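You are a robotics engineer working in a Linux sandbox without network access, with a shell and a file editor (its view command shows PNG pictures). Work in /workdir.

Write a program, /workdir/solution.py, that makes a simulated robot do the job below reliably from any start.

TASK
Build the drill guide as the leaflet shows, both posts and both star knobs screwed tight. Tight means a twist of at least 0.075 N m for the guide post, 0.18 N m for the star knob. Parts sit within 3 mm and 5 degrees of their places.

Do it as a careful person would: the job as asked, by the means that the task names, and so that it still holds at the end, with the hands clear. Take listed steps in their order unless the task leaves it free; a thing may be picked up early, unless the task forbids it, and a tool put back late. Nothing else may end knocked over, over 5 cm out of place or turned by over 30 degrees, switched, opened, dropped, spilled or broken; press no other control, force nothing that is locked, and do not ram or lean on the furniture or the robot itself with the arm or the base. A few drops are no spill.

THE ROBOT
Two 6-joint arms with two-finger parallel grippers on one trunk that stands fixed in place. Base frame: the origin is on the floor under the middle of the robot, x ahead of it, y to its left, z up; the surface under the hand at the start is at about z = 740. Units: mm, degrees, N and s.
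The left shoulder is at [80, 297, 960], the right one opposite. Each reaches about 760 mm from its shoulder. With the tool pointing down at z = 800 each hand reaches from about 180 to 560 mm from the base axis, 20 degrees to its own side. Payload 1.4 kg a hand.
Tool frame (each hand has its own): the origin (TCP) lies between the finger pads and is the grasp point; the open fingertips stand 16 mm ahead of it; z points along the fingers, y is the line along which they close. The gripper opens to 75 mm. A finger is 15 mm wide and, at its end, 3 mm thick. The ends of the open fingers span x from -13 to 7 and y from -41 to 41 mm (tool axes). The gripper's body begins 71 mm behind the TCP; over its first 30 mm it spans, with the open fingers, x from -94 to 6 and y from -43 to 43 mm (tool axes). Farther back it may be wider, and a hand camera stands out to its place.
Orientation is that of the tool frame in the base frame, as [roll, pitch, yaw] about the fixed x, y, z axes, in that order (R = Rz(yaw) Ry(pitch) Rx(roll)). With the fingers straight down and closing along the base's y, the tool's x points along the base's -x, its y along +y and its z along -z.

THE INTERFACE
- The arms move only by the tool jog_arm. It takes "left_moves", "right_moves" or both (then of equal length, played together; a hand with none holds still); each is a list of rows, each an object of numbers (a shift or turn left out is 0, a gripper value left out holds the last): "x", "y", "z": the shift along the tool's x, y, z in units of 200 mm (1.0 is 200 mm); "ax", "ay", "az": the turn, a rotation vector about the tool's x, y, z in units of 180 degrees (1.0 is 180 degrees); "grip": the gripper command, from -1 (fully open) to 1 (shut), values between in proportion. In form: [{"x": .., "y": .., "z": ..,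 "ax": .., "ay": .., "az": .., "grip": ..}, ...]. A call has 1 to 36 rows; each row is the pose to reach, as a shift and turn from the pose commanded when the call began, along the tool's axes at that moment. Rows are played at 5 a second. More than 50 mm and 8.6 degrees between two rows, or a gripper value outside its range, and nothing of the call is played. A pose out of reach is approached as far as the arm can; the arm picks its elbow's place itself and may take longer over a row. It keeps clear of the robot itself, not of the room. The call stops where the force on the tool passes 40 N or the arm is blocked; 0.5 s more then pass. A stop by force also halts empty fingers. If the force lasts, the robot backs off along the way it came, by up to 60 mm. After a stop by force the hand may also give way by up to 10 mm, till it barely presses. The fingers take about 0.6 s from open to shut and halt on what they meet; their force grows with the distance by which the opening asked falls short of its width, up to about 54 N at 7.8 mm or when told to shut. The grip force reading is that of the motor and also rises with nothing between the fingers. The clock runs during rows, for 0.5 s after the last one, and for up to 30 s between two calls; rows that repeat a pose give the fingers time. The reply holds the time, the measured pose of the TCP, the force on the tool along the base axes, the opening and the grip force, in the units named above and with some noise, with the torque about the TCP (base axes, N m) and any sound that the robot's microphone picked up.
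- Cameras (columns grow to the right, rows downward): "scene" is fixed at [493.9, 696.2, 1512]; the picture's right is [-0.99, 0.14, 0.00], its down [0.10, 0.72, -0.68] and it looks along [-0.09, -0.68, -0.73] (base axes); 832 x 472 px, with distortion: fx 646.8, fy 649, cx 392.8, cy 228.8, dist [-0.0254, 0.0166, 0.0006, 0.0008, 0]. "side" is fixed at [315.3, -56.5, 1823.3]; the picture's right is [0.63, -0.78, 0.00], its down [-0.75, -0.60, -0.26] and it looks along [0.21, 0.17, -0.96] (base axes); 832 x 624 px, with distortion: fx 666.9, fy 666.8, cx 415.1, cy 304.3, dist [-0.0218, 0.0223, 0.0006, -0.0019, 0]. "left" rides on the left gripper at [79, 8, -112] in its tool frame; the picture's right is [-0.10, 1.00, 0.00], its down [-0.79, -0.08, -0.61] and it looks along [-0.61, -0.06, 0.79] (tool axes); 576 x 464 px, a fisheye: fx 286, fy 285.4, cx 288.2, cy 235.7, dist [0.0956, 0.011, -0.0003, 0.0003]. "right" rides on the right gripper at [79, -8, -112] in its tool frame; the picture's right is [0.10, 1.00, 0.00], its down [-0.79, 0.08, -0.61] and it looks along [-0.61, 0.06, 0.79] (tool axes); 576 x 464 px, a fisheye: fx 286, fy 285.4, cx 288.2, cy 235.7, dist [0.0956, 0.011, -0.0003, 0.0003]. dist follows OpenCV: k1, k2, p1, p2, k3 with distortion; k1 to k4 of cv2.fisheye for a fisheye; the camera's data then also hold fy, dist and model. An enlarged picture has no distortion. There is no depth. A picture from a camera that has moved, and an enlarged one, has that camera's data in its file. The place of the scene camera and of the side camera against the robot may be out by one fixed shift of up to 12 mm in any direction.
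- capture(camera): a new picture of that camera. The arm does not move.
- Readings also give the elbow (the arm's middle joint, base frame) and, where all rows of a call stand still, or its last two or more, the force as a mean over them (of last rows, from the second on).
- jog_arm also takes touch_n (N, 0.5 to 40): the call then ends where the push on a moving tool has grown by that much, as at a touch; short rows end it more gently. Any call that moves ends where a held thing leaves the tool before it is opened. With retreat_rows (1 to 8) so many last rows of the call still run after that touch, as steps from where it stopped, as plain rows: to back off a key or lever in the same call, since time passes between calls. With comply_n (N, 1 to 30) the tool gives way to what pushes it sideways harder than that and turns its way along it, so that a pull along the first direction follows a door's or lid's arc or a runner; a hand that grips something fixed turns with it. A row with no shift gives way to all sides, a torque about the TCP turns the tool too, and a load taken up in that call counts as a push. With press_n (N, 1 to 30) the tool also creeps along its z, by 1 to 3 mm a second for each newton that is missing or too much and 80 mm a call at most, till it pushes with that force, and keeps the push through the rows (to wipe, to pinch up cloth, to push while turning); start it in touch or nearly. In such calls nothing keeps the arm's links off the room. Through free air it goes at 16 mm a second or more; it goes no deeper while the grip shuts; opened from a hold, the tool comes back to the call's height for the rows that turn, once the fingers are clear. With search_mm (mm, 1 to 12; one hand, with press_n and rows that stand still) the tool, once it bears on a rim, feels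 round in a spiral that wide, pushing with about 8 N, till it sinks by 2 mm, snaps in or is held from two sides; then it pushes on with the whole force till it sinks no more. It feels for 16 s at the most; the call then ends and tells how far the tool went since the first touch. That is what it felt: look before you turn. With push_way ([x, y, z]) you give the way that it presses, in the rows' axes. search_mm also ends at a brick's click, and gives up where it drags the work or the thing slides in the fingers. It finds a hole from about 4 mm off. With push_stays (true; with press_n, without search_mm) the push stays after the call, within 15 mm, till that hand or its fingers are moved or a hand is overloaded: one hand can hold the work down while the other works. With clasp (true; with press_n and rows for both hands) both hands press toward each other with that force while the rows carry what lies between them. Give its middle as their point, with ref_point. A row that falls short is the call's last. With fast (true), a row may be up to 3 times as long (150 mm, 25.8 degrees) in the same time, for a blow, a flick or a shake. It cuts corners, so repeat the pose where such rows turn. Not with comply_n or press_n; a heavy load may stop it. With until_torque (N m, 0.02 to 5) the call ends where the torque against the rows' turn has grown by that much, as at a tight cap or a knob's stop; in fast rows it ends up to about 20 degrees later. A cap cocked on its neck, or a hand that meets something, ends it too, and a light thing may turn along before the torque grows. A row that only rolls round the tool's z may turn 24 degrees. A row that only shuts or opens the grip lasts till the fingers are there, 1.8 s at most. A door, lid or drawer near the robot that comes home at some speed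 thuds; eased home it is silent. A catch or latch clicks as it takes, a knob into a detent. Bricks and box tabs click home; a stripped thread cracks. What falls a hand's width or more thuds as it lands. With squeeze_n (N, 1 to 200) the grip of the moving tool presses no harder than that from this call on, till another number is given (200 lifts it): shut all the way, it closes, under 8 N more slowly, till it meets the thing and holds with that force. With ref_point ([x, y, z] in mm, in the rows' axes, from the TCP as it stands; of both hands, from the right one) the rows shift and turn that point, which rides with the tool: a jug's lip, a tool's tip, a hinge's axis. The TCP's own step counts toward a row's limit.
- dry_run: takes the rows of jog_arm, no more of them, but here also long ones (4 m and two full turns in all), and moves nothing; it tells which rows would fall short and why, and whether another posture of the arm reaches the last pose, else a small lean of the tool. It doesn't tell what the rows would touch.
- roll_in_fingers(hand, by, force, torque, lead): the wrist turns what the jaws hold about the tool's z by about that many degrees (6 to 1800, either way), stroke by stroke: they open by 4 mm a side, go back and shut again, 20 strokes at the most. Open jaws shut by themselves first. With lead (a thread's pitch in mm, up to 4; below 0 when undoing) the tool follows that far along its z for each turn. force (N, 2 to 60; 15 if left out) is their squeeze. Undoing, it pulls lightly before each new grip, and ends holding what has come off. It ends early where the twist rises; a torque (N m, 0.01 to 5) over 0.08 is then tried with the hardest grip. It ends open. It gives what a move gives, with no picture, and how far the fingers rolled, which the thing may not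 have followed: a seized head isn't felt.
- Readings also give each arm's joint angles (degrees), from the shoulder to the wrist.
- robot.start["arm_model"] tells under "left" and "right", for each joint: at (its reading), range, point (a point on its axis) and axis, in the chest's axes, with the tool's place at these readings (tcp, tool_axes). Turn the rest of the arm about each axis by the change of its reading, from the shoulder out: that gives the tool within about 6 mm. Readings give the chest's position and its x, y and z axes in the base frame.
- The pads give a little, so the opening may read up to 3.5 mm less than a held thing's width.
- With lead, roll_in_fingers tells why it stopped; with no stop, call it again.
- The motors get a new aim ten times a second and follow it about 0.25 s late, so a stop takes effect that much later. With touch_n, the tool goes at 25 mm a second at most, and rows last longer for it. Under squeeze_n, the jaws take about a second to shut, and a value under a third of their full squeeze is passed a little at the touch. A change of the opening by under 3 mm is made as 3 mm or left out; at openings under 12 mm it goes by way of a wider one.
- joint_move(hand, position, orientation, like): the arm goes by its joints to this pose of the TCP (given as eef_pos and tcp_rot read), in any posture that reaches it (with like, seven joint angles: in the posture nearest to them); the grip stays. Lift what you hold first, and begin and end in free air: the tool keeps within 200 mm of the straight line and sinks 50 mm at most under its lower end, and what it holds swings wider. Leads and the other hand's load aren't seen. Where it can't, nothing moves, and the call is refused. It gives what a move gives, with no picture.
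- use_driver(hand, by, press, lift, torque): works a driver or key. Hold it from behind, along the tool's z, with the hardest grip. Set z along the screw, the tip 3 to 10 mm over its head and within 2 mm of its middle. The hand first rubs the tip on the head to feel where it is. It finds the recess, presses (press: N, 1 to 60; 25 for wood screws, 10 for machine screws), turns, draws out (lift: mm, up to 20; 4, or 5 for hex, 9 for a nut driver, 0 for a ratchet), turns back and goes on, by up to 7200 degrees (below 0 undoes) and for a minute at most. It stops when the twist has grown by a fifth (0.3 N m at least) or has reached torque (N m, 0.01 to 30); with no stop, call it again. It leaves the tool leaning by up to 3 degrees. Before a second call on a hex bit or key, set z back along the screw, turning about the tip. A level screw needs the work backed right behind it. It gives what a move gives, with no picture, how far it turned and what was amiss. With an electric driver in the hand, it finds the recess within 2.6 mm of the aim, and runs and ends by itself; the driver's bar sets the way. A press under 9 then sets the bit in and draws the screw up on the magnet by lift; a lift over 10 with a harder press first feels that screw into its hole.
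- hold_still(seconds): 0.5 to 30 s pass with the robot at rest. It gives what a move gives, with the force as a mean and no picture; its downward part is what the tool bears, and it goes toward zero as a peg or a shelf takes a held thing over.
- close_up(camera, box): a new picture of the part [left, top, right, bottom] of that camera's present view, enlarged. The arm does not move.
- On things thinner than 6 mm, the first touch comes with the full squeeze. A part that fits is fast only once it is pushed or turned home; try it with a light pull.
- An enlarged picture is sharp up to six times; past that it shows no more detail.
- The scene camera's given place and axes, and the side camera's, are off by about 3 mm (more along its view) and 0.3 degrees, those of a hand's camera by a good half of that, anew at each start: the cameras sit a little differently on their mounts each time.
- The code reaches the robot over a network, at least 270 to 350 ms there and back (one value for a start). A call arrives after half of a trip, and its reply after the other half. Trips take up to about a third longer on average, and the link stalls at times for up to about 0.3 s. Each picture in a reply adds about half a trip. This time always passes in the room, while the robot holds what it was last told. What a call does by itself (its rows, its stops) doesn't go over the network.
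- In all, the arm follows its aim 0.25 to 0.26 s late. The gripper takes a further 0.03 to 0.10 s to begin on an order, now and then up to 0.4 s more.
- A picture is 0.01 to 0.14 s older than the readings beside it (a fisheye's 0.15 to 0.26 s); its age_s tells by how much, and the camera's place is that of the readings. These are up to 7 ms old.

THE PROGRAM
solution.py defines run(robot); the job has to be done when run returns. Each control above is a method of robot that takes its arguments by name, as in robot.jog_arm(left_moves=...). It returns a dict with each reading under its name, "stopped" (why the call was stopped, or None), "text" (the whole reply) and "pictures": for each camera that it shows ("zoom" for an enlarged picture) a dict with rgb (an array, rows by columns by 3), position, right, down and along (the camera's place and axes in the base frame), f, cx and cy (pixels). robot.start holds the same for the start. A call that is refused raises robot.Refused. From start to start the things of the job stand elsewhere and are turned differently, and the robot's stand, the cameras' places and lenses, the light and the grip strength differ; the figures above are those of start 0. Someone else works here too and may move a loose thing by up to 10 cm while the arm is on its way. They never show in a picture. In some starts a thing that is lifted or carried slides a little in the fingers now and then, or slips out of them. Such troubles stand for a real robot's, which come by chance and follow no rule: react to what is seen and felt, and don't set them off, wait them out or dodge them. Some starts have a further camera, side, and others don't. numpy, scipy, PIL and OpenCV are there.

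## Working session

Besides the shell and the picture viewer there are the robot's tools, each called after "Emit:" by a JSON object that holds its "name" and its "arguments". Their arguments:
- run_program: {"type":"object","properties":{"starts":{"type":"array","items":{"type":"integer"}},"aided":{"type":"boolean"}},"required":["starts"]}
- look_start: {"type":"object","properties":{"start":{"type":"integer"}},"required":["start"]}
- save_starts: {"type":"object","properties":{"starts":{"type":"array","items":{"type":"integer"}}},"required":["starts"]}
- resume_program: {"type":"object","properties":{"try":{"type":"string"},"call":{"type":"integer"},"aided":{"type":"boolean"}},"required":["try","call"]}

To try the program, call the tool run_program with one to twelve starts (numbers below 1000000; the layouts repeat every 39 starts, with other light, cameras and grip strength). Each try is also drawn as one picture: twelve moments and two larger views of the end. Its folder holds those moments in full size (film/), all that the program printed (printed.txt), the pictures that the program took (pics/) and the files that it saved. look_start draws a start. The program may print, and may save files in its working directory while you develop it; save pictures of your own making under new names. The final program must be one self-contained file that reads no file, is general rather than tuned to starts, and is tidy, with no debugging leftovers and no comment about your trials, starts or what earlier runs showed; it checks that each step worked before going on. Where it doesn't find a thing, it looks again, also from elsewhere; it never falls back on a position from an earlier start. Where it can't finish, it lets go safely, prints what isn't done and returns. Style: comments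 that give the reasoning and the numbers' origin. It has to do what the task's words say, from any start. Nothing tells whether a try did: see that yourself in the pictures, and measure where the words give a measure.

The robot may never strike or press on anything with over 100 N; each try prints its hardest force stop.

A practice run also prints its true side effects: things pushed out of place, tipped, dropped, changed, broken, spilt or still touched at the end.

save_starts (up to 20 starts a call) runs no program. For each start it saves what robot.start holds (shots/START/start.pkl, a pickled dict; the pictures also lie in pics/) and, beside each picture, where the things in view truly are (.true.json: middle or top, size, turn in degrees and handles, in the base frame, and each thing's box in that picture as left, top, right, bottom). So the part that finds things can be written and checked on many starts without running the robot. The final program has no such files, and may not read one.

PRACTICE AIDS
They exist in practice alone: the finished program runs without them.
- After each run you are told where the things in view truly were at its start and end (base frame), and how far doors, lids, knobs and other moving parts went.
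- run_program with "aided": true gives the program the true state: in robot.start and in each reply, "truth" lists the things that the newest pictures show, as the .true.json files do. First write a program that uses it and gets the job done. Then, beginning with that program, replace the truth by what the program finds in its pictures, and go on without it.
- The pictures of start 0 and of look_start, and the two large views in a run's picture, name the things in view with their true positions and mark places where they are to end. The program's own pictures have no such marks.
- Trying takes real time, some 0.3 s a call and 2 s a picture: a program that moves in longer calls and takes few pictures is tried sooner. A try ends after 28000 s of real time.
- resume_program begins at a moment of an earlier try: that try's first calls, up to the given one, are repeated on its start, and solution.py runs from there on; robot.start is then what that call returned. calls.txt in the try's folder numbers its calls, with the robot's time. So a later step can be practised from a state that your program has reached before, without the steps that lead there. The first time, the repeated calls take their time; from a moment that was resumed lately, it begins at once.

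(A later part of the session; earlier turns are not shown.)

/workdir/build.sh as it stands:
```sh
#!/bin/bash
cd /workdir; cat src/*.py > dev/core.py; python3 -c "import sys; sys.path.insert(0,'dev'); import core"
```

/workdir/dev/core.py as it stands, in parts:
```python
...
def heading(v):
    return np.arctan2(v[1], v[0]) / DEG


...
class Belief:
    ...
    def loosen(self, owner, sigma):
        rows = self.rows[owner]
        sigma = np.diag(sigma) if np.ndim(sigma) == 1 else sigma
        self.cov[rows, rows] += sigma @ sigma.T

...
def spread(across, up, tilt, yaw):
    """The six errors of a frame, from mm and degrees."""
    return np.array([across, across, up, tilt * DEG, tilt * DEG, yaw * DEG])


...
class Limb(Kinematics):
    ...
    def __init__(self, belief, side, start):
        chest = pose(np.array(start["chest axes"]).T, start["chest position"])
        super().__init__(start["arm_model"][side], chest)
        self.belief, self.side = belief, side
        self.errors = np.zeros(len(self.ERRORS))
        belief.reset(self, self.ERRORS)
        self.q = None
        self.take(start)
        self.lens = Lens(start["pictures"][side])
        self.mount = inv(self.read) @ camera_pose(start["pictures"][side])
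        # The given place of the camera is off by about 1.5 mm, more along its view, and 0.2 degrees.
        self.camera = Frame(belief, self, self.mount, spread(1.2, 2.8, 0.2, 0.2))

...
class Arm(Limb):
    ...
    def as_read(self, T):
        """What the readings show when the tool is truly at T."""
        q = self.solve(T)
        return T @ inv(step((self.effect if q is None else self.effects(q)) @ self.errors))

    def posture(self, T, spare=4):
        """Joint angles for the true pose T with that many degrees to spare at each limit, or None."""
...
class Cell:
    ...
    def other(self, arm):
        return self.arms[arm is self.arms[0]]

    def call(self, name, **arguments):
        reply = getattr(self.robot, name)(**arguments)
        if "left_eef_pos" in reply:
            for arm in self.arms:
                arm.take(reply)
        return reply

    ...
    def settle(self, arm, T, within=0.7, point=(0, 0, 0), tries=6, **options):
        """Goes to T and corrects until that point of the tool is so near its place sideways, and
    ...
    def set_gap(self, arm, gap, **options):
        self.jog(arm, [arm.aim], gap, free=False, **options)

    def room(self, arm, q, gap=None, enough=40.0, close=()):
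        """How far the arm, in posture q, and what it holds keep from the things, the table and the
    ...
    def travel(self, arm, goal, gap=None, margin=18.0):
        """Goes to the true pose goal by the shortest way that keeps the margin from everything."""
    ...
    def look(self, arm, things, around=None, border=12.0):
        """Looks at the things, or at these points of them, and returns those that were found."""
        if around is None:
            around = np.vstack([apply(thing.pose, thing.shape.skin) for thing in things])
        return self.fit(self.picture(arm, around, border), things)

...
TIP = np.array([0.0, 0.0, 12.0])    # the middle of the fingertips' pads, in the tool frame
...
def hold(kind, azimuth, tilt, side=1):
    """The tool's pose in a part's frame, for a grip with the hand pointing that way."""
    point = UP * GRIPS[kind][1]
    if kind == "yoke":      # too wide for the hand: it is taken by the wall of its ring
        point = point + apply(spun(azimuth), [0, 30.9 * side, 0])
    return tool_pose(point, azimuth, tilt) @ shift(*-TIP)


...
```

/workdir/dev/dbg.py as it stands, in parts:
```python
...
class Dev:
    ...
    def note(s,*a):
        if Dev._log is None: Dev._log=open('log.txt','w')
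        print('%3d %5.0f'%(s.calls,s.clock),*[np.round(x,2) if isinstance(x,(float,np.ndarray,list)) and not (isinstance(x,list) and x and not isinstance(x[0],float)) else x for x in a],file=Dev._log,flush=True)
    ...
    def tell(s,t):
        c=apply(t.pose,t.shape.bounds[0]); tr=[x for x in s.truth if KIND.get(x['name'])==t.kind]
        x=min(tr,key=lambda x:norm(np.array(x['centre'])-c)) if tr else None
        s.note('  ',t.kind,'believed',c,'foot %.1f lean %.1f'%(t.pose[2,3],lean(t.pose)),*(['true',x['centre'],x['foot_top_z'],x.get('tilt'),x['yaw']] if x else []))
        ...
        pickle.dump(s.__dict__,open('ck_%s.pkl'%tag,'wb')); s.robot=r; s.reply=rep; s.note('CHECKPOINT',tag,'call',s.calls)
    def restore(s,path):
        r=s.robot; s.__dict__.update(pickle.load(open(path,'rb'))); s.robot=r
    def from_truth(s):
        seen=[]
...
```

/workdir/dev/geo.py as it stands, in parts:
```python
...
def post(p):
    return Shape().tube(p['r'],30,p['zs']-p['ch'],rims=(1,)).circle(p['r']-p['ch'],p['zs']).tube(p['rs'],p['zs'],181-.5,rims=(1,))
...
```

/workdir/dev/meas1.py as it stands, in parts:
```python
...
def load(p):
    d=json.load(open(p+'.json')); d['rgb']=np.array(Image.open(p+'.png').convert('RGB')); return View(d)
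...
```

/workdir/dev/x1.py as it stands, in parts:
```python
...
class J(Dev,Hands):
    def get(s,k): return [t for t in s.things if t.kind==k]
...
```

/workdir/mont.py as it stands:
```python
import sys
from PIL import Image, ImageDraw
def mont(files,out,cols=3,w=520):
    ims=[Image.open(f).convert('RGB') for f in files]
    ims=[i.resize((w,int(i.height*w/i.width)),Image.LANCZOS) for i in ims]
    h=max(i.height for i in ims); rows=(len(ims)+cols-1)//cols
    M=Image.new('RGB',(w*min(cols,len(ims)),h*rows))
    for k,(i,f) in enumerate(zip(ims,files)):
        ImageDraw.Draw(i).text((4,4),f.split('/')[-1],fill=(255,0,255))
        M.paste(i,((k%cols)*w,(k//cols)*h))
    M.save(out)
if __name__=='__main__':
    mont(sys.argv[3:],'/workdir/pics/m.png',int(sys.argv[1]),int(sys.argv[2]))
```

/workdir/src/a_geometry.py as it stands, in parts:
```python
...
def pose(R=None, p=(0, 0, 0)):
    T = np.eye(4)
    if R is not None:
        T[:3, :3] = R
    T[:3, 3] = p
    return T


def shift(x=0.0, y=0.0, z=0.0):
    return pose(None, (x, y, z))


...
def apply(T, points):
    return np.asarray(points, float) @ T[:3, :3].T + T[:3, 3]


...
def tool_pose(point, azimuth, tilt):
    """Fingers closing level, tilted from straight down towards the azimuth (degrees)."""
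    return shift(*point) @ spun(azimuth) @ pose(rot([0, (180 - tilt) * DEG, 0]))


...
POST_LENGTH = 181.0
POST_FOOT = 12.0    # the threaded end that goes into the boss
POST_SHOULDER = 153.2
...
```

```bash
cd /workdir && cut -c1-170 runs/010_start3/log.txt | head -120
```

```text
  0     0 travel left 1 3 [ 400.  200. 1000.] [38. 38.]
  2     2   finger 0.96 0.8 [-0.95 -0.1   1.13  0.05 -0.04 -0.05]
  2     2   finger 0.97 0.48 [-0.79 -0.14  0.7   0.08 -0.04 -0.05]
  3     2   fit left base sup 0.74 n 436 sur 1.1 True
  3     2   fit left insert sup 0.75 n 103 sur 1.1 True
  3     2   fit left yoke sup 0.83 n 183 sur 0.6 True
  3     2   fit left carriage sup 0.00 n 0 sur 0.0 False
  3     2   fit left seat sup 0.76 n 75 sur 0.8 True
  3     2   fit left seat sup 0.77 n 75 sur 0.7 True
  3     2 travel right 1 8 [ 400. -200. 1000.] [38. 38.]
  5     6   finger 0.96 0.91 [-0.61 -0.72 -0.31  0.02 -0.01  0.05]
  5     6   finger 0.96 0.98 [ 0.21 -1.19 -1.37  0.   -0.07  0.06]
  6     6   fit right base sup 0.71 n 356 sur 1.1 True
  6     6   fit right insert sup 0.76 n 62 sur 1.7 True
  6     6   fit right yoke sup 0.81 n 225 sur 2.8 True
  6     6   fit right carriage sup 0.77 n 221 sur 1.9 True
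  6     6   fit right seat sup 0.75 n 44 sur 1.2 True
  6     6   fit right seat sup 0.77 n 38 sur 0.5 True
  6     6 travel right 1 5 [ 330. -400. 1030.] [38. 38.]
  7     9 plan insert (np.float64(16.748554024608936), 0, 20, 50)
  7     9 travel left 1 8 [411.86 142.26 819.5 ] [38. 38.]
  9    13   fit left insert sup 0.82 n 391 sur 2.0 True
 11    15   fit left insert sup 0.83 n 391 sur 3.6 True
 13    18    insert believed [411.3  141.75 752.  ] foot 740.0 lean 0.0 true [412. 142. 752.] [740. 764.] 0 -91.0
 14    18   fit left insert sup 0.78 n 391 sur 1.0 True
 14    18 at grasp [ 0.88 -0.22  0.77  0.1  -0.2   0.09] [-0.1 -0.7  1.1]
 15    22 closed 42.8 26.2 [0.02 0.24 0.34]
 16    22   fit left insert sup 0.82 n 354 sur 1.2 True
 16    22 in hand [-0.68 -0.07 -0.58  0.3  -0.41 -0.  ]
 17    24 lifted 42.8 [ 0.  -0.5 -1.5]
 18    24   fit left insert sup 0.77 n 353 sur 0.2 True
 18    24    insert believed [412.25 141.43 789.27] foot 777.3 lean 0.1 true [412. 141. 788.] [776. 800.] 0 -91.0
 18    24 travel left 2 8 [407.17  14.81 807.  ] [25.5  20.02]
 20    28   fit left base sup 0.68 n 625 sur 1.1 True
 20    28   fit left insert sup 0.77 n 215 sur 0.7 True
 20    28 travel right 2 16 [320.17 -72.09 840.44] [38.   35.94]
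 22    33   fit right base sup 0.74 n 826 sur 1.3 True
 22    33   fit right insert sup 0.57 n 113 sur 1.6 True
 26    37   fit left base sup 0.87 n 633 sur 1.8 True
 26    37   fit left insert sup 0.82 n 356 sur 0.5 True
 26    37   rel left [ 0.52  0.8  19.12] [0.13 0.01]
 27    37   fit right base sup 0.74 n 918 sur 1.0 True
 27    37   fit right insert sup 0.76 n 216 sur 2.1 True
 27    37   rel right [ 0.55  0.82 19.27] [-0.02  0.07]
 30    41   fit left base sup 0.88 n 582 sur 4.8 True
 30    41   fit left insert sup 0.83 n 356 sur 0.3 True
 30    41   rel left [-0.97  0.24 13.06] [ 0.33 -0.17]
 31    41   fit right base sup 0.77 n 851 sur 0.5 True
 31    41   fit right insert sup 0.73 n 211 sur 2.5 True
 31    41   rel right [-0.95  0.24 13.25] [ 0.24 -0.12]
 32    44    insert believed [407.49  14.95 770.4 ] foot 758.4 lean 0.3 true [407.  15. 770.] [758. 782.] 1 -64.0
 32    44    base believed [407.31  14.67 753.06] foot 740.1 lean 0.0 true [407.  15. 753.] [740. 766.] 0 -94.0
 33    46    STOP jog_arm stopped in row 3 (left hand): the force on the tool changed by as much as was asked; the commanded pose now li
 33    46 touch [-0.58  0.44  9.9 ] [ 0.18 -0.2 ] F [ 0.7 -0.3 -1.1] gap 42.8
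 34    48 pressed [-0.67  0.15 -1.44] [ 0.11 -0.13] F [ 1.93 -1.31  7.59] gap 42.8
 35    48   fit left base sup 0.87 n 516 sur 3.4 True
 35    48   fit left insert sup 0.86 n 321 sur 0.6 True
 36    48   fit right base sup 0.77 n 866 sur 1.0 True
 36    48   fit right insert sup 0.88 n 113 sur 2.4 True
 36    48 seen [-0.56  0.85  0.21] [ 0.57 -1.18] F [ 1.93 -1.31  7.59] gap 42.8
 36    48    insert believed [408.18  15.07 757.27] foot 745.3 lean 1.3 true [407.  15. 757.] [745. 769.] 1 -64.0
 36    48    base believed [407.55  14.68 753.06] foot 740.1 lean 0.0 true [407.  15. 753.] [740. 766.] 0 -94.0
 39    53   fit left base sup 0.63 n 617 sur 0.3 True
 39    53   fit left insert sup 0.83 n 201 sur 1.5 True
 40    53   fit right base sup 0.74 n 644 sur 0.4 True
 40    53   fit right insert sup 0.71 n 139 sur 2.3 True
 40    53 released [-0.21  0.43  5.16] 0.66
 40    53    insert believed [407.82  14.95 757.21] foot 745.2 lean 0.6 true [407.  15. 757.] [745. 769.] 0 -63.0
 40    53    base believed [407.49  14.69 753.06] foot 740.1 lean 0.0 true [407.  15. 753.] [740. 766.] 0 -94.0
 40    53 CHECKPOINT insert call 40
 40    53 travel right 2 16 [ 330. -400. 1030.] [31.71 38.  ]
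 41    59 plan bush (np.float64(14.231785889411125), 0, 330, 20)
 41    59 travel left 2 13 [569.  140.  842.5] [ 8.09 32.92]
 44    66   fit left bush sup 0.67 n 62 sur 1.0 True
 46    68   fit left bush sup 0.64 n 62 sur 0.9 True
 48    72    bush believed [569.39 140.59 770.  ] foot 754.0 lean 0.0 true [569. 140. 770.] [754. 786.] 0 -104.0
 49    72   fit left bush sup 0.67 n 62 sur 2.2 True
 49    72 at grasp [-0.4  -0.2  -1.04  0.17 -0.47 -0.44] [-2.7  0.2  2.3]
 50    75 closed 17.6 15.9 [ 0.7  -0.51  1.02]
 51    75   fit left bush sup 0.59 n 38 sur 1.7 True
 51    75 in hand [-0.48  0.51 -1.98 -0.02 -0.28 -0.34]
 52    78 lifted 17.6 [-1.3  0.  -2. ]
 53    78   fit left bush sup 0.51 n 62 sur 1.7 True
 53    78    bush believed [569.65 140.47 808.91] foot 792.9 lean 1.9 true [569. 140. 806.] [790. 822.] 0 -104.0
 53    78 travel left 2 14 [407.14  15.65 826.85] [16.44 19.94]
 55    82   fit left insert sup 0.86 n 170 sur 0.5 True
 55    82   fit left bush sup 0.63 n 39 sur 0.9 True
 55    82   fit left base sup 0.64 n 728 sur 1.0 True
 55    82 travel right 1 15 [320.2  -71.61 853.58] [38.   37.74]
 57    87   fit right insert sup 0.77 n 168 sur 1.2 True
 57    87   fit right bush sup 0.71 n 37 sur 0.7 True
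 57    87   fit right base sup 0.77 n 671 sur 1.2 True
 62    93   fit left insert sup 0.92 n 273 sur 2.1 True
 62    93   fit left bush sup 0.56 n 60 sur 0.7 True
 62    93   fit left base sup 0.87 n 784 sur 1.0 True
 62    93   rel left [ 0.29 -0.06 27.18] [ 0.25 -0.18]
 63    93   fit right insert sup 0.82 n 321 sur 1.1 True
 63    93   fit right bush sup 0.81 n 72 sur 0.5 True
 63    93   fit right base sup 0.82 n 839 sur 1.3 True
 63    93   rel right [ 0.24 -0.06 27.24] [ 0.2  -0.13]
 65    96   fit left insert sup 0.91 n 271 sur 1.0 True
 65    96   fit left bush sup 0.58 n 60 sur 0.5 True
 65    96   fit left base sup 0.88 n 787 sur 0.6 True
 65    96   rel left [ 0.5   0.06 23.89] [ 0.14 -0.22]
 66    96   fit right insert sup 0.82 n 305 sur 1.2 True
 66    96   fit right bush sup 0.80 n 71 sur 0.6 True
 66    96   fit right base sup 0.82 n 839 sur 1.1 True
 66    96   rel right [ 0.45  0.06 23.94] [ 0.08 -0.17]
 71   104    bush believed [408.65  15.07 787.17] foot 771.2 lean 0.5 true [408.  15. 786.] [770. 802.] 1 -13.0
 71   104    insert believed [408.02  15.14 757.14] foot 745.1 lean 0.6 true [407.  15. 757.] [745. 769.] 0 -63.0
 72   106    STOP jog_arm stopped in row 2 (left hand): the force on the tool changed by as much as was asked; the commanded pose now li
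 72   106 touch [-0.13  0.53 20.81] [0.   0.02] F [-1.   0.9 -0.6] gap 17.6
 73   108 pressed [-0.07  0.11 -0.84] [-0.28 -0.1 ] F [-0.45  0.27  4.45] gap 17.6
 74   108   fit left insert sup 0.92 n 206 sur 1.9 True
 74   108   fit left bush sup 0.65 n 30 sur 0.9 True
 74   108   fit left base sup 0.88 n 700 sur 0.9 True
 75   108   fit right insert sup 0.83 n 202 sur 1.4 True
 75   108   fit right bush sup 0.86 n 14 sur 4.6 True
 75   108   fit right base sup 0.80 n 839 sur 1.0 True
 75   108 seen [ 3.13  0.98 -2.26] [-2.42 -0.75] F [-0.45  0.27  4.45] gap 17.6
```

```bash
cd /workdir && cut -c1-170 runs/010_start3/log.txt | tail -n +121 | grep -v "fit.*base"; ls runs/010_start3/ov | tail -14 | tr '\n' ' '; cd runs/010_start3/ov; python3 /workdir/mont.py 3 520 $(ls | tail -6)
```

```text
 75   108    bush believed [409.85  13.45 762.89] foot 746.9 lean 3.1 true [408.  15. 765.] [749. 781.] 1 -13.0
 75   108    insert believed [407.87  15.35 757.13] foot 745.1 lean 0.6 true [407.  15. 757.] [745. 769.] 0 -63.0
 78   114   fit left insert sup 0.80 n 277 sur 3.1 True
 78   114   fit left bush sup 0.61 n 52 sur 2.7 True
 79   114   fit right insert sup 0.72 n 223 sur 1.0 True
 79   114   fit right bush sup 0.39 n 64 sur 5.1 False
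 79   114 released [ 4.35 -0.58  0.4 ] 3.57
 79   114    bush believed [409.94  12.09 761.52] foot 745.6 lean 3.6 true [407.  15. 765.] [749. 781.] 0 -13.0
 79   114    insert believed [407.86  15.4  757.12] foot 745.1 lean 0.7 true [407.  15. 757.] [745. 769.] 0 -63.0
 79   114 CHECKPOINT bush call 79
 79   114 travel right 1 15 [ 330. -400. 1030.] [35.44 38.  ]
 80   119 plan post (np.float64(15.261251934573867), 28, 10, 60)
 80   119 travel left 2 11 [569.96 263.03 908.74] [10.35 14.3 ]
 82   123   fit left post sup 0.73 n 267 sur 1.3 True
 84   125   fit left post sup 0.71 n 327 sur 6.0 True
 85   127    post believed [601.05 260.75 836.48] foot 746.0 lean 0.8 true [599. 261. 836.] [746. 927.] 0 -14.0
 86   127   fit left post sup 0.74 n 287 sur 1.2 True
 86   127 at grasp [ 0.22  0.34 -1.26  0.02  0.11  0.24] [-4.5 -0.4 -1.2]
 87   130 closed 11.2 36.6 [-3.57 -0.03  0.25]
 88   130   fit left post sup 0.71 n 213 sur 1.4 True
 88   130 in hand [ 0.04 -0.3  -2.07  0.26  0.31  0.36]
 89   132 lifted 11.2 [ 0.1 -0.1 -2.9]
 90   132   fit left post sup 0.73 n 273 sur 0.5 True
 90   132    post believed [600.06 261.74 872.78] foot 782.3 lean 1.1 true [597. 261. 871.] [781. 962.] 1 -14.0
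 90   132 travel left 2 9 [406.74  77.81 904.8 ] [ 6.73 20.45]
 92   136   fit left post sup 0.76 n 203 sur 0.6 True
 92   136 travel right 1 17 [323.81 -11.95 850.45] [38. 38.]
 94   141   fit right post sup 0.57 n 87 sur 0.8 True
100   148   fit left post sup 0.86 n 203 sur 4.7 True
100   148   rel left [-0.57  0.81 18.84] [ 0.19 -0.19]
101   148   fit right post sup 0.79 n 167 sur 6.0 True
101   148   rel right [-0.93  0.27 19.85] [ 0.11 -0.22]
105   153   fit left post sup 0.86 n 210 sur 1.7 True
105   153   rel left [ 0.52  1.13 15.25] [-0.03  0.07]
106   153   fit right post sup 0.80 n 182 sur 2.0 True
106   153   rel right [ 0.44  1.   15.48] [-0.08  0.01]
112   162    post believed [411.2   74.94 857.97] foot 767.5 lean 0.2 true [412.  76. 855.] [765. 946.] 0 -45.0
112   162    base believed [406.89  14.74 753.06] foot 740.1 lean 0.0 true [407.  15. 753.] [740. 766.] 0 -94.0
112   162 CHECKPOINT post_hover call 112
113   163    STOP jog_arm stopped in row 3 (left hand): the force on the tool changed by as much as was asked; the commanded pose now li
113   163 touch [-0.35 -0.33  9.9 ] [-0.17  0.04] F [-0.2  0.  -1.1] gap 11.2
114   166 pressed [-0.2   0.75  3.98] [-0.14 -0.09] F [-0.89  0.14  5.16] gap 11.2
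115   166   fit left post sup 0.86 n 221 sur 0.5 True
116   166   fit right post sup 0.83 n 174 sur 0.9 True
116   166 seen [-0.    0.06  4.74] [0.03 0.02] F [-0.89  0.14  5.16] gap 11.2
116   166    post believed [411.22  75.15 849.3 ] foot 758.8 lean 0.0 true [411.  75. 847.] [757. 938.] 0 -45.0
116   166    base believed [407.14  15.35 753.06] foot 740.1 lean 0.0 true [407.  15. 753.] [740. 766.] 0 -94.0
116   166 CHECKPOINT post_in call 116
119   171   fit left post sup 0.72 n 263 sur 1.2 True
120   171   fit right post sup 0.68 n 118 sur 2.4 True
120   171 released [-59.98  -0.    18.48] 0.09
120   171    post believed [411.46  75.32 849.05] foot 758.5 lean 0.1 true [411.  75. 847.] [757. 938.] 0 -45.0
120   171    base believed [407.38  15.59 753.06] foot 740.1 lean 0.0 true [407.  15. 753.] [740. 766.] 0 -94.0
120   171 CHECKPOINT post_free call 120
0084_l.jpg 0086_l.jpg 0088_l.jpg 0090_l.jpg 0092_l.jpg 0094_r.jpg 0100_l.jpg 0101_r.jpg 0105_l.jpg 0106_r.jpg 0115_l.jpg 0116_r.jpg 0119_l.jpg 0120_r.jpg 
```

View /workdir/pics/m.png

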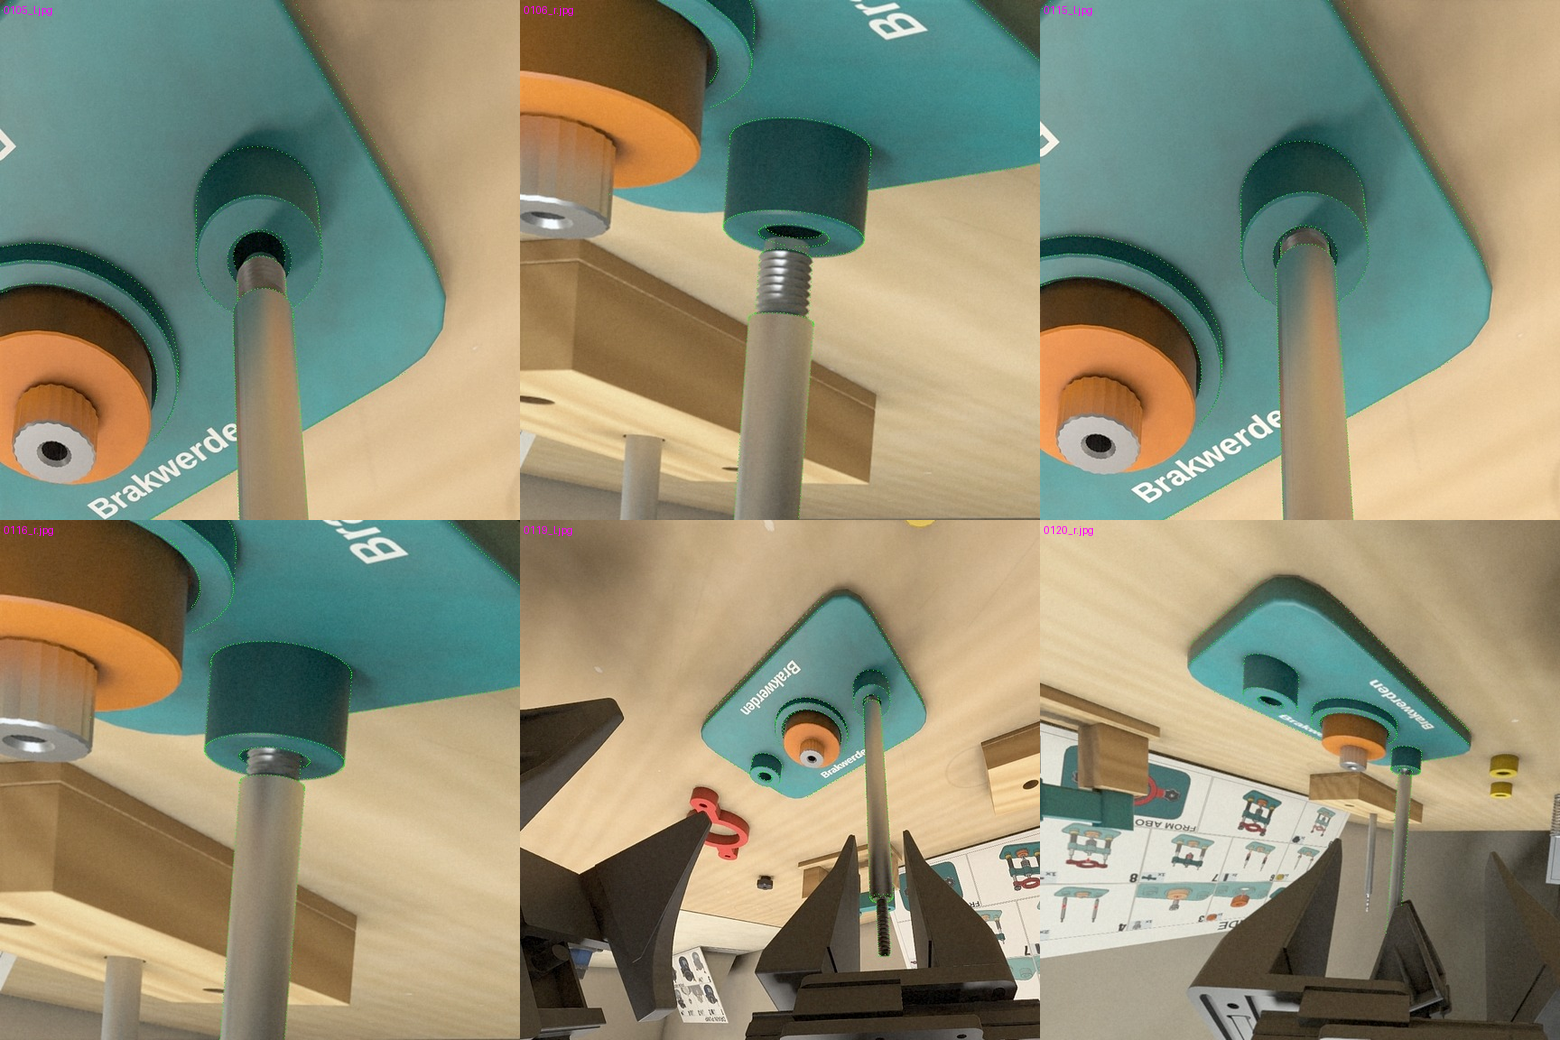

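```bash
cd /workdir && sed -i 's/^POST_FOOT = 12.0 /POST_FOOT = 14.0 /' src/a_geometry.py && ./build.sh && cat > dev/x2.py <<'EOF'
from x1 import *
def run(robot):
    s=J(robot); s.restore('/workdir/runs/010_start3/ck_post_free.pkl'); L,R=s.arms
    base=s.get('base')[0]; post=s.get('post')[0]; post.local=post.local@shift(z=-2)
    c=[]
    for az in range(-180,180,15):
        T=tool_pose(apply(post.pose,[0,0,138]),az,0)@shift(*-TIP); q=L.posture(T,2)
        if q is not None: c.append((abs(q[5]),az,T)); 
    s.note([x[1] for x in c]); T=min(c,key=lambda x:x[0])[2]
    s.travel(L,T,30); s.look(L,[post,base]); T=pose(T[:3,:3],apply(post.pose,[0,0,150])); s.settle(L,T,.6)
    P=apply(base.pose,[(-60+x,y,z) for x in(-13,13) for y in(-13,13) for z in (15,40)])
    for i in range(5):
        r=s.call('roll_in_fingers',hand='left',by=360,force=15,torque=.12,lead=1.5)
        s.note(r['text'][:r['text'].index('clock')],r['text'][r['text'].index('chest axes'):][60:],L.force,r['left_wrist_torque'],L.pose[:3,3])
        s.belief.loosen(post,spread(.3,1.5,.5,0)); s.belief.loosen(base,spread(2,0,0,3)); s.look(R,[base,post],P); s.tell(post); s.tell(base); s.note(post.local[:3,3])
        if r['stopped']: break
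    s.note(r['text'])
EOF
cat > solution.py <<'EOF'
import sys; sys.path.insert(0,'/workdir/dev')
from x2 import run
EOF
tail -3 runs/010_start3/calls.txt
```

```text
118 171.0 s jog_arm
119 171.3 s close_up
120 172.0 s close_up
```

Emit:
{"name": "resume_program", "arguments": {"try": "010_start3", "call": 120, "aided": true}}

```text
start 3: the program crashed; ended at 172 s after 0 calls; force stops 0; side effects: none; picture: runs/011_start3/film.png
truly, at the start (base frame, mm): drill guide base middle [407.0, 15.0, 753.0], turned -94.0 degrees; centre insert middle [412.0, 142.0, 752.0], turned -91.0 degrees; drill bush middle [569.0, 140.0, 770.0], turned -104.0 degrees; spring seat middle [356.0, 151.0, 747.0], turned -74.0 degrees; return spring middle [307.0, 223.0, 767.0], turned -107.0 degrees; spring seat middle [393.0, 231.0, 747.0], turned -125.0 degrees; return spring middle [341.0, 305.0, 767.0], turned -84.0 degrees; chuck carriage middle [610.0, -140.0, 806.0], turned -105.0 degrees; top yoke middle [423.0, -191.0, 748.0], turned -53.0 degrees; guide post middle [599.0, 261.0, 836.0], turned -14.0 degrees; star knob middle [556.0, -301.0, 750.0], turned -27.0 degrees; guide post middle [583.0, 198.0, 836.0], turned -14.0 degrees; star knob middle [408.0, -324.0, 750.0], turned 21.0 degrees; post rack middle [583.0, 198.0, 757.0], turned -104.0 degrees
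truly, at the end (base frame, mm): drill guide base middle [407.0, 15.0, 753.0], turned -94.0 degrees; centre insert middle [407.0, 16.0, 757.0], turned -63.0 degrees; drill bush middle [407.0, 16.0, 765.0], turned -13.0 degrees; spring seat middle [356.0, 151.0, 747.0], turned -74.0 degrees; return spring middle [307.0, 223.0, 767.0], turned -107.0 degrees; spring seat middle [393.0, 231.0, 747.0], turned -125.0 degrees; return spring middle [341.0, 305.0, 767.0], turned -84.0 degrees; chuck carriage middle [610.0, -140.0, 806.0], turned -105.0 degrees; top yoke middle [423.0, -191.0, 748.0], turned -53.0 degrees; guide post middle [411.0, 75.0, 847.0], turned -45.0 degrees; star knob middle [556.0, -301.0, 750.0], turned -27.0 degrees; guide post middle [583.0, 198.0, 836.0], turned -14.0 degrees; star knob middle [408.0, -324.0, 750.0], turned 21.0 degrees; post rack middle [583.0, 198.0, 757.0], turned -104.0 degrees; carriage rest middle [610.0, -140.0, 776.0], turned -105.0 degrees; drill guide leaflet middle [805.0, 56.0, 873.0], turned -98.0 degrees
Traceback (most recent call last):
  File "/workdir/dev/x2.py", line 3, in run
    s=J(robot); s.restore('/workdir/runs/010_start3/ck_post_free.pkl'); L,R=s.arms
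  File "/workdir/dev/core.py", line 900, in __init__
    self.arms = [Arm(self.belief, side, robot.start) for side in ("left", "right")]
                 ~~~^^^^^^^^^^^^^^^^^^^^^^^^^^^^^^^^
  File "/workdir/dev/core.py", line 860, in __init__
    super().__init__(belief, side, start)
    ~~~~~~~~~~~~~~~~^^^^^^^^^^^^^^^^^^^^^
  File "/workdir/dev/core.py", line 665, in __init__
    self.lens = Lens(start["pictures"][side])
                     ~~~~~~~~~~~~~~~~~^^^^^^
KeyError: 'left'
```

```bash
cd /workdir && cut -c1-400 runs/011_start3/log.txt | grep -v -E "^(right|chest|left_(el|j|tcp|eef))"
```

```text
cut: runs/011_start3/log.txt: No such file or directory
```

```bash
cd /workdir && python3 - <<'EOF'
s=open('dev/dbg.py').read()
s=s.replace('''    def restore(s,path):
        r=s.robot; s.__dict__.update(pickle.load(open(path,'rb'))); s.robot=r
''','''    @classmethod
    def restore(cls,robot,run,tag):
        s=cls.__new__(cls); s.__dict__.update(pickle.load(open(f'/workdir/runs/{run}/ck_{tag}.pkl','rb'))); s.robot=robot; return s
''')
open('dev/dbg.py','w').write(s)
EOF
sed -i "s#s=J(robot); s.restore('/workdir/runs/010_start3/ck_post_free.pkl')#s=J.restore(robot,'010_start3','post_free')#" dev/x2.py
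```

```text
(no output)
```

Emit:
{"name": "resume_program", "arguments": {"try": "010_start3", "call": 120, "aided": true}}

```text
start 3: the program ran to its end; ended at 204 s after 5 calls; force stops 0; side effects: guide post0 is still touched; picture: runs/012_start3/film.png
truly, at the start (base frame, mm): drill guide base middle [407.0, 15.0, 753.0], turned -94.0 degrees; centre insert middle [412.0, 142.0, 752.0], turned -91.0 degrees; drill bush middle [569.0, 140.0, 770.0], turned -104.0 degrees; spring seat middle [356.0, 151.0, 747.0], turned -74.0 degrees; return spring middle [307.0, 223.0, 767.0], turned -107.0 degrees; spring seat middle [393.0, 231.0, 747.0], turned -125.0 degrees; return spring middle [341.0, 305.0, 767.0], turned -84.0 degrees; chuck carriage middle [610.0, -140.0, 806.0], turned -105.0 degrees; top yoke middle [423.0, -191.0, 748.0], turned -53.0 degrees; guide post middle [599.0, 261.0, 836.0], turned -14.0 degrees; star knob middle [556.0, -301.0, 750.0], turned -27.0 degrees; guide post middle [583.0, 198.0, 836.0], turned -14.0 degrees; star knob middle [408.0, -324.0, 750.0], turned 21.0 degrees; post rack middle [583.0, 198.0, 757.0], turned -104.0 degrees
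truly, at the end (base frame, mm): drill guide base middle [407.0, 15.0, 753.0], turned -94.0 degrees; centre insert middle [407.0, 16.0, 757.0], turned -63.0 degrees; drill bush middle [408.0, 16.0, 765.0], turned -13.0 degrees; spring seat middle [356.0, 151.0, 747.0], turned -74.0 degrees; return spring middle [307.0, 223.0, 767.0], turned -107.0 degrees; spring seat middle [393.0, 231.0, 747.0], turned -125.0 degrees; return spring middle [341.0, 305.0, 767.0], turned -84.0 degrees; chuck carriage middle [610.0, -140.0, 806.0], turned -105.0 degrees; top yoke middle [423.0, -191.0, 748.0], turned -53.0 degrees; guide post middle [411.0, 75.0, 847.0], turned -143.0 degrees; star knob middle [556.0, -301.0, 750.0], turned -27.0 degrees; guide post middle [583.0, 198.0, 836.0], turned -14.0 degrees; post rack middle [583.0, 198.0, 757.0], turned -104.0 degrees; carriage rest middle [610.0, -140.0, 776.0], turned -105.0 degrees; drill guide leaflet middle [805.0, 56.0, 873.0], turned -98.0 degrees
```

```bash
cd /workdir && cut -c1-400 runs/012_start3/log.txt | grep -v -E "^(right|chest|left_(el|j|tcp|eef))"
```

```text
120   171 [-150, -135, -120, -105, -90, -75, -60, -45, -30, -15, 0, 15, 30, 45, 60, 75]
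120   171 travel left 1 4 [411.5   75.27 906.55] [6.31 6.91]
122   174   fit left post sup 0.74 n 389 sur 5.9 True
122   174   fit left base sup 0.63 n 563 sur 2.3 True
124   203    STOP roll_in_fingers the arm has no room for the strokes
124   203  0]]
fingers rolled: 103.0
strokes: 5
stopped: the arm has no room for the strokes [ 2.1 -1.3  1.5] [-0.13  0.01  0.03] [401.83  71.33 906.08]
125   203   fit right base sup 0.74 n 460 sur 0.3 True
125   203   fit right post sup 0.80 n 159 sur 0.3 True
125   203    post believed [411.85  74.33 846.96] foot 756.5 lean 0.2 true [411.  75. 847.] [756. 937.] 0 -143.0
125   203    base believed [407.54  14.81 753.05] foot 740.1 lean 0.0 true [407.  15. 753.] [740. 766.] 0 -94.0
125   203 [-60.02   0.03  16.37]
125   203 clock: 203.2
left_wrist_force: [2.1, -1.3, 1.5]
left_wrist_torque: [-0.13, 0.01, 0.03]
left_finger_gap: 11.6
left_gripper_force: 18.9
fingers rolled: 103.0
strokes: 5
stopped: the arm has no room for the strokes
```

```bash
cd /workdir && cat > dev/x2.py <<'EOF'
from x1 import *
class K(J):
    def sweep(s,arm,part,gap,most=128):
        best=None; T0=shift(*part.pose[:3,3])
        for tilt in TILTS:
            ok=[]
            for az in range(0,360,8):
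                q=arm.posture(T0@hold(part.kind,az,tilt))
                ok.append(q is not None and s.room(arm,q,gap,6,[part])>=5)
            for i in range(45):
                n=0
                while n*8<=most and ok[(i-n)%45]: n+=1
                if n>1:
                    q=arm.posture(T0@hold(part.kind,(i-n//2)*8,tilt))
                    sc=(n-1)*8-tilt*.6-5*abs(q[5])
                    if best is None or sc>best[0]: best=sc,tilt,i*8,(n-1)*8
        s.note('sweep',arm.side,best); return best[1:]
    def screw(s,arm,part,base,P,torque,n,squeeze=30,press=8):
        w=GRIPS[part.kind][0]; o=s.other(arm)
        tilt,a0,span=s.sweep(arm,part,w+12)
        at=lambda az:shift(*part.pose[:3,3])@hold(part.kind,az,tilt)
        out=-at(a0)[:3,2]
        s.travel(arm,shift(*(35*out))@at(a0),w+12); s.look(arm,[base,part])
        for i in range(n):
            s.settle(arm,at(a0),.8,TIP,pace=.5)
            s.set_gap(arm,0,squeeze_n=squeeze,rest=0); s.note('closed',arm.gap,arm.force,s.reply[arm.side+'_wrist_torque'])
            z0=heading(arm.pose[:3,1])
            path=[arm.as_read(at(a0-k)) for k in np.arange(7.5,span+1,7.5)]
            st=s.jog(arm,path,rest=0,press_n=press,push_way=(arm.read[:3,:3].T@-UP).tolist(),until_torque=torque(i))
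            turned=(z0-heading(arm.pose[:3,1]))%360
            s.note('turned',turned,arm.force,s.reply[arm.side+'_wrist_torque'],'tip off',apply(inv(part.pose)@arm.pose,TIP))
            s.set_gap(arm,w+10,rest=0)
            s.belief.loosen(part,spread(.1,.7,.2,0)); s.belief.loosen(base,spread(2,0,0,3))
            s.jog(arm,[arm.as_read(at(a0-k)) for k in np.arange(turned-7.5,-1,-7.5).clip(0)] or [arm.aim],rest=0)
            s.look(o,[base,part],P); s.look(arm,[base,part]); s.tell(part); s.tell(base); s.note('local',part.local[:3,3])
def run(robot):
    s=K.restore(robot,'010_start3','post_free'); L,R=s.arms
    base=s.get('base')[0]; post=s.get('post')[0]; post.local=post.local@shift(z=-2)
    P=apply(base.pose,[(-60+x,y,z) for x in(-13,13) for y in(-13,13) for z in (15,40)])
    s.screw(L,post,base,P,lambda i:.15 if i<12 else .15+.1*(i-11),16,54)
EOF
```

```text
(no output)
```

Emit:
{"name": "resume_program", "arguments": {"try": "010_start3", "call": 120, "aided": true}}

```text
start 3: the program ran to its end; ended at 458 s after 157 calls; force stops 0; side effects: guide post0 is still touched; picture: runs/013_start3/film.png
truly, at the start (base frame, mm): drill guide base middle [407.0, 15.0, 753.0], turned -94.0 degrees; centre insert middle [412.0, 142.0, 752.0], turned -91.0 degrees; drill bush middle [569.0, 140.0, 770.0], turned -104.0 degrees; spring seat middle [356.0, 151.0, 747.0], turned -74.0 degrees; return spring middle [307.0, 223.0, 767.0], turned -107.0 degrees; spring seat middle [393.0, 231.0, 747.0], turned -125.0 degrees; return spring middle [341.0, 305.0, 767.0], turned -84.0 degrees; chuck carriage middle [610.0, -140.0, 806.0], turned -105.0 degrees; top yoke middle [423.0, -191.0, 748.0], turned -53.0 degrees; guide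 post middle [599.0, 261.0, 836.0], turned -14.0 degrees; star knob middle [556.0, -301.0, 750.0], turned -27.0 degrees; guide post middle [583.0, 198.0, 836.0], turned -14.0 degrees; star knob middle [408.0, -324.0, 750.0], turned 21.0 degrees; post rack middle [583.0, 198.0, 757.0], turned -104.0 degrees
truly, at the end (base frame, mm): drill guide base middle [407.0, 15.0, 753.0], turned -94.0 degrees; centre insert middle [407.0, 16.0, 757.0], turned -63.0 degrees; drill bush middle [407.0, 16.0, 765.0], turned -13.0 degrees; spring seat middle [356.0, 151.0, 747.0], turned -74.0 degrees; return spring middle [307.0, 223.0, 767.0], turned -107.0 degrees; spring seat middle [393.0, 231.0, 747.0], turned -125.0 degrees; return spring middle [341.0, 305.0, 767.0], turned -84.0 degrees; chuck carriage middle [610.0, -140.0, 806.0], turned -105.0 degrees; top yoke middle [423.0, -191.0, 748.0], turned -53.0 degrees; guide post middle [411.0, 75.0, 847.0], turned -161.0 degrees; star knob middle [556.0, -301.0, 750.0], turned -27.0 degrees; guide post middle [583.0, 198.0, 836.0], turned -14.0 degrees; post rack middle [583.0, 198.0, 757.0], turned -104.0 degrees; carriage rest middle [610.0, -140.0, 776.0], turned -105.0 degrees; drill guide leaflet middle [805.0, 56.0, 873.0], turned -98.0 degrees
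```

```bash
cd /workdir && grep -v -E "fit.*True" runs/013_start3/log.txt | sed -E 's/believed.*true/true/' | cut -c1-150
```

```text
120   171 sweep left (np.float64(125.23535461344935), 0, 64, 128)
120   171 travel left 4 17 [411.38  75.44 911.55] [3.42 3.95]
125   184 closed 11.0 [0.21 0.03 0.11] [-0.05 -0.11 -0.04]
126   189 turned 127.25 [ 4.5 -4.2 10.1] [-0.02  0.15  0.03] tip off [  1.2   -0.3  107.38]
130   194    post true [411.  75. 847.] [757. 938.] 0 -46.0
130   194    base true [407.  15. 753.] [740. 766.] 0 -94.0
130   194 local [-59.96   0.03  16.79]
136   204 closed 11.0 [-1.07  0.59  0.31] [ 0.   -0.1  -0.03]
137   208 turned 127.28 [ 4.6 -4.5 13.4] [0.16 0.26 0.07] tip off [  2.05  -0.36 107.25]
141   214    post true [411.  75. 847.] [757. 938.] 0 -52.0
141   214    base true [407.  15. 753.] [740. 766.] 0 -94.0
141   214 local [-60.     0.01  16.79]
146   221 closed 11.0 [-4.51  1.71 -0.1 ] [-0.14 -0.19  0.02]
147   226 turned 126.96 [ 3.7 -3.4 10. ] [0.11 0.21 0.01] tip off [  1.34   0.27 106.88]
151   232    post true [411.  75. 847.] [757. 938.] 0 -65.0
151   232    base true [407.  15. 753.] [740. 766.] 0 -94.0
151   232 local [-60.     0.04  16.73]
156   239 closed 11.0 [-0.63  0.17 -0.25] [-0.02 -0.14  0.03]
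157   243 turned 126.81 [ 4.1 -4.6  8.3] [0.03 0.07 0.03] tip off [  1.14   1.16 106.98]
161   249    post true [411.  75. 847.] [756. 937.] 0 -71.0
161   249    base true [407.  15. 753.] [740. 766.] 0 -94.0
161   249 local [-59.97   0.02  16.72]
164   254 closed 11.0 [-1.22  0.84 -0.57] [-0.08 -0.13  0.  ]
165   258 turned 127.68 [ 4.3 -4.3 10.2] [0.15 0.19 0.04] tip off [  1.06   0.14 105.76]
169   264    post true [411.  75. 847.] [756. 937.] 0 -78.0
169   264    base true [407.  15. 753.] [740. 766.] 0 -94.0
169   264 local [-59.94   0.01  16.68]
172   269 closed 11.0 [-0.71  0.35 -0.1 ] [-0.15  0.07  0.02]
173   273 turned 126.96 [ 4.  -2.5 12.3] [-0.17  0.07  0.03] tip off [  1.35   0.52 104.67]
177   279    post true [411.  75. 847.] [756. 937.] 0 -87.0
177   279    base true [407.  15. 753.] [740. 766.] 0 -94.0
177   279 local [-59.9   -0.03  16.66]
182   286 closed 11.0 [ 4.44 -2.3   0.24] [ 0.07  0.16 -0.04]
183   291 turned 127.38 [-2.   2.6 10.1] [-0.03  0.05  0.06] tip off [  1.11  -0.07 105.97]
187   297    post true [411.  75. 847.] [756. 937.] 0 -94.0
187   297    base true [407.  15. 753.] [740. 766.] 0 -94.0
187   297 local [-59.91  -0.01  16.59]
191   303 closed 11.0 [ 4.03 -2.32 -0.23] [-0.05  0.19 -0.03]
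192   307 turned 126.92 [-1.1  1.2  8.2] [-0.12 -0.15  0.02] tip off [  1.37   0.58 106.02]
196   313    post true [411.  75. 847.] [756. 937.] 0 -112.0
196   313    base true [407.  15. 753.] [740. 766.] 0 -94.0
196   313 local [-59.88  -0.04  16.52]
202   322 closed 10.8 [-1.19  0.43 -0.35] [ 0.01  0.06 -0.04]
203   326 turned 127.0 [ 3.8 -3.1 12.1] [0.06 0.09 0.04] tip off [  1.65   0.71 105.42]
207   332    post true [411.  75. 847.] [756. 937.] 0 -118.0
207   332    base true [407.  15. 753.] [740. 766.] 0 -94.0
207   332 local [-59.86  -0.06  16.5 ]
211   339 closed 11.0 [-0.2   0.34  0.59] [-0.04  0.02 -0.01]
212   343 turned 127.23 [ 2.5 -2.6  9.8] [-0.2   0.14  0.03] tip off [  1.3    0.23 107.16]
216   349    post true [411.  75. 847.] [756. 937.] 0 -126.0
216   349    base true [407.  15. 753.] [740. 766.] 0 -94.0
216   349 local [-59.89  -0.04  16.44]
223   359 closed 11.0 [-0.85  0.33  0.23] [-0.04 -0.08  0.02]
224   363 turned 127.05 [ 4.1 -4.5 12.2] [0.18 0.3  0.03] tip off [  1.08   0.59 107.41]
228   369    post true [411.  75. 847.] [756. 937.] 0 -136.0
228   369    base true [407.  15. 753.] [740. 766.] 0 -94.0
228   369 local [-59.87  -0.03  16.42]
232   376 closed 11.0 [-1.3   0.62  0.02] [-0.03  0.06 -0.01]
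233   380 turned 127.01 [ 3.2 -2.7 10. ] [0.02 0.14 0.04] tip off [  0.75   0.77 106.03]
237   386    post true [411.  75. 847.] [756. 937.] 0 -139.0
237   386    base true [407.  15. 753.] [740. 766.] 0 -94.0
237   386 local [-59.84  -0.04  16.4 ]
243   395 closed 11.0 [-0.63  0.58 -0.16] [-0.03  0.02  0.01]
244   399 turned 127.18 [ 3.7 -3.5 12. ] [-0.01  0.13  0.04] tip off [  1.61   0.26 105.98]
248   405    post true [411.  75. 847.] [756. 937.] 0 -145.0
248   405    base true [407.  15. 753.] [740. 766.] 0 -94.0
248   405 local [-59.81  -0.09  16.45]
254   414 closed 10.8 [-0.43  0.39  0.07] [-0.02 -0.08  0.  ]
255   418 turned 127.55 [ 0.3 -1.1  9.8] [-0.07 -0.16  0.04] tip off [  0.92   1.05 106.92]
259   424    post true [411.  75. 847.] [756. 937.] 0 -151.0
259   424    base true [407.  15. 753.] [740. 766.] 0 -94.0
259   424 local [-59.76  -0.11  16.43]
264   432 closed 11.0 [-0.67  0.56 -0.07] [-0.05 -0.1  -0.02]
265   436 turned 127.39 [ 0.7 -0.4 11.2] [0.05 0.24 0.  ] tip off [  1.25   0.08 106.38]
269   441    post true [411.  75. 847.] [756. 937.] 0 -158.0
269   441    base true [407.  15. 753.] [740. 766.] 0 -94.0
269   441 local [-59.78  -0.13  16.38]
272   447 closed 10.8 [ 4.07 -1.97  0.48] [ 0.    0.21 -0.01]
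273   451 turned 127.26 [-1.2 -0.1 10.7] [-0.25  0.11  0.02] tip off [  0.18   1.22 104.95]
277   456    post true [411.  75. 847.] [756. 937.] 0 -161.0
277   456    base true [407.  15. 753.] [740. 766.] 0 -94.0
277   456 local [-59.74  -0.15  16.36]
```

```bash
cd /workdir/runs/013_start3; sed -n 1,16p calls.txt | tr '\n' ';'; cd ov; python3 /workdir/mont.py 2 480 0130_l.jpg 0277_l.jpg
```

```text
1 1.5 s jog_arm;2 1.9 s close_up;3 2.5 s close_up;4 5.6 s jog_arm;5 5.9 s close_up;6 6.5 s close_up;7 9.4 s jog_arm;8 13.1 s jog_arm;9 13.4 s close_up;10 15.2 s jog_arm;11 15.5 s close_up;12 17.3 s jog_arm;13 18.5 s jog_arm;14 18.8 s close_up;15 21.9 s jog_arm;16 22.3 s close_up;
```

View /workdir/pics/m.png

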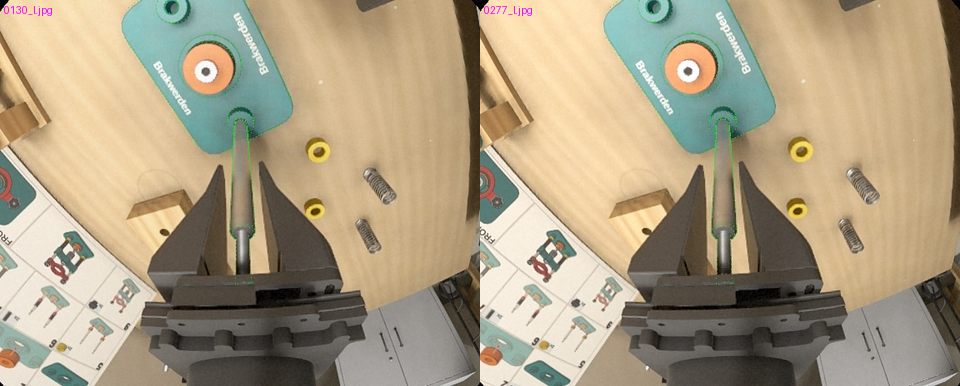

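```bash
cd /workdir && cat > dev/x3.py <<'EOF'
from x2 import *
def run(robot):
    s=K.restore(robot,'010_start3','post_free'); L,R=s.arms; arm=L
    base=s.get('base')[0]; part=s.get('post')[0]; part.local=part.local@shift(z=-2)
    def yaw(tag):
        x=[t for t in s.truth if t['name']=='guide post' and t['centre'][0]<500]
        s.note(tag,x and (x[0]['yaw'],x[0]['foot_top_z']),'gap',arm.gap,s.reply.get('left_gripper_force'),arm.force,s.reply.get('left_wrist_torque'))
    first=True
    for tilt,dz,press,sq in((0,0,8,54),(0,0,0,54),(0,25,8,54),(0,25,0,20),(30,20,8,30),(30,20,0,30)):
        at=lambda az:shift(*part.pose[:3,3]+dz*UP)@hold(part.kind,az,tilt); a0=10; span=90
        if first: s.travel(arm,shift(z=35)@at(a0),24); s.look(arm,[base,part]); first=False
        s.settle(arm,at(a0),.8,TIP,pace=.5); s.note('---',tilt,dz,press,sq); yaw('start')
        s.set_gap(arm,0,squeeze_n=sq,rest=0); yaw('closed')
        path=[arm.as_read(at(a0-k)) for k in np.arange(7.5,span+1,7.5)]
        s.jog(arm,path,rest=0,**(dict(press_n=press,push_way=(arm.read[:3,:3].T@-UP).tolist()) if press else {}),until_torque=.15); yaw('turned')
        s.set_gap(arm,22,rest=0); yaw('opened')
        s.jog(arm,[arm.as_read(at(a0-k)) for k in np.arange(span-7.5,-1,-7.5).clip(0)],rest=0); yaw('back')
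        s.look(arm,[base,part]); yaw('look')
EOF
sed -i 's/from x2/from x3/' solution.py
```

```text
(no output)
```

Emit:
{"name": "resume_program", "arguments": {"try": "010_start3", "call": 120, "aided": true}}

```text
start 3: the program ran to its end; ended at 257 s after 46 calls; force stops 0; side effects: none; picture: runs/014_start3/film.png
truly, at the start (base frame, mm): drill guide base middle [407.0, 15.0, 753.0], turned -94.0 degrees; centre insert middle [412.0, 142.0, 752.0], turned -91.0 degrees; drill bush middle [569.0, 140.0, 770.0], turned -104.0 degrees; spring seat middle [356.0, 151.0, 747.0], turned -74.0 degrees; return spring middle [307.0, 223.0, 767.0], turned -107.0 degrees; spring seat middle [393.0, 231.0, 747.0], turned -125.0 degrees; return spring middle [341.0, 305.0, 767.0], turned -84.0 degrees; chuck carriage middle [610.0, -140.0, 806.0], turned -105.0 degrees; top yoke middle [423.0, -191.0, 748.0], turned -53.0 degrees; guide post middle [599.0, 261.0, 836.0], turned -14.0 degrees; star knob middle [556.0, -301.0, 750.0], turned -27.0 degrees; guide post middle [583.0, 198.0, 836.0], turned -14.0 degrees; star knob middle [408.0, -324.0, 750.0], turned 21.0 degrees; post rack middle [583.0, 198.0, 757.0], turned -104.0 degrees
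truly, at the end (base frame, mm): drill guide base middle [407.0, 17.0, 753.0], turned -94.0 degrees; centre insert middle [408.0, 17.0, 757.0], turned -63.0 degrees; drill bush middle [408.0, 17.0, 765.0], turned -13.0 degrees; spring seat middle [356.0, 151.0, 747.0], turned -74.0 degrees; return spring middle [307.0, 223.0, 767.0], turned -107.0 degrees; spring seat middle [393.0, 231.0, 747.0], turned -125.0 degrees; return spring middle [341.0, 305.0, 767.0], turned -84.0 degrees; chuck carriage middle [610.0, -140.0, 806.0], turned -105.0 degrees; top yoke middle [423.0, -191.0, 748.0], turned -53.0 degrees; guide post middle [411.0, 77.0, 845.0], turned -117.0 degrees; star knob middle [556.0, -301.0, 750.0], turned -27.0 degrees; guide post middle [583.0, 198.0, 836.0], turned -14.0 degrees; post rack middle [583.0, 198.0, 757.0], turned -104.0 degrees; carriage rest middle [610.0, -140.0, 776.0], turned -105.0 degrees; drill guide leaflet middle [805.0, 56.0, 873.0], turned -98.0 degrees
```

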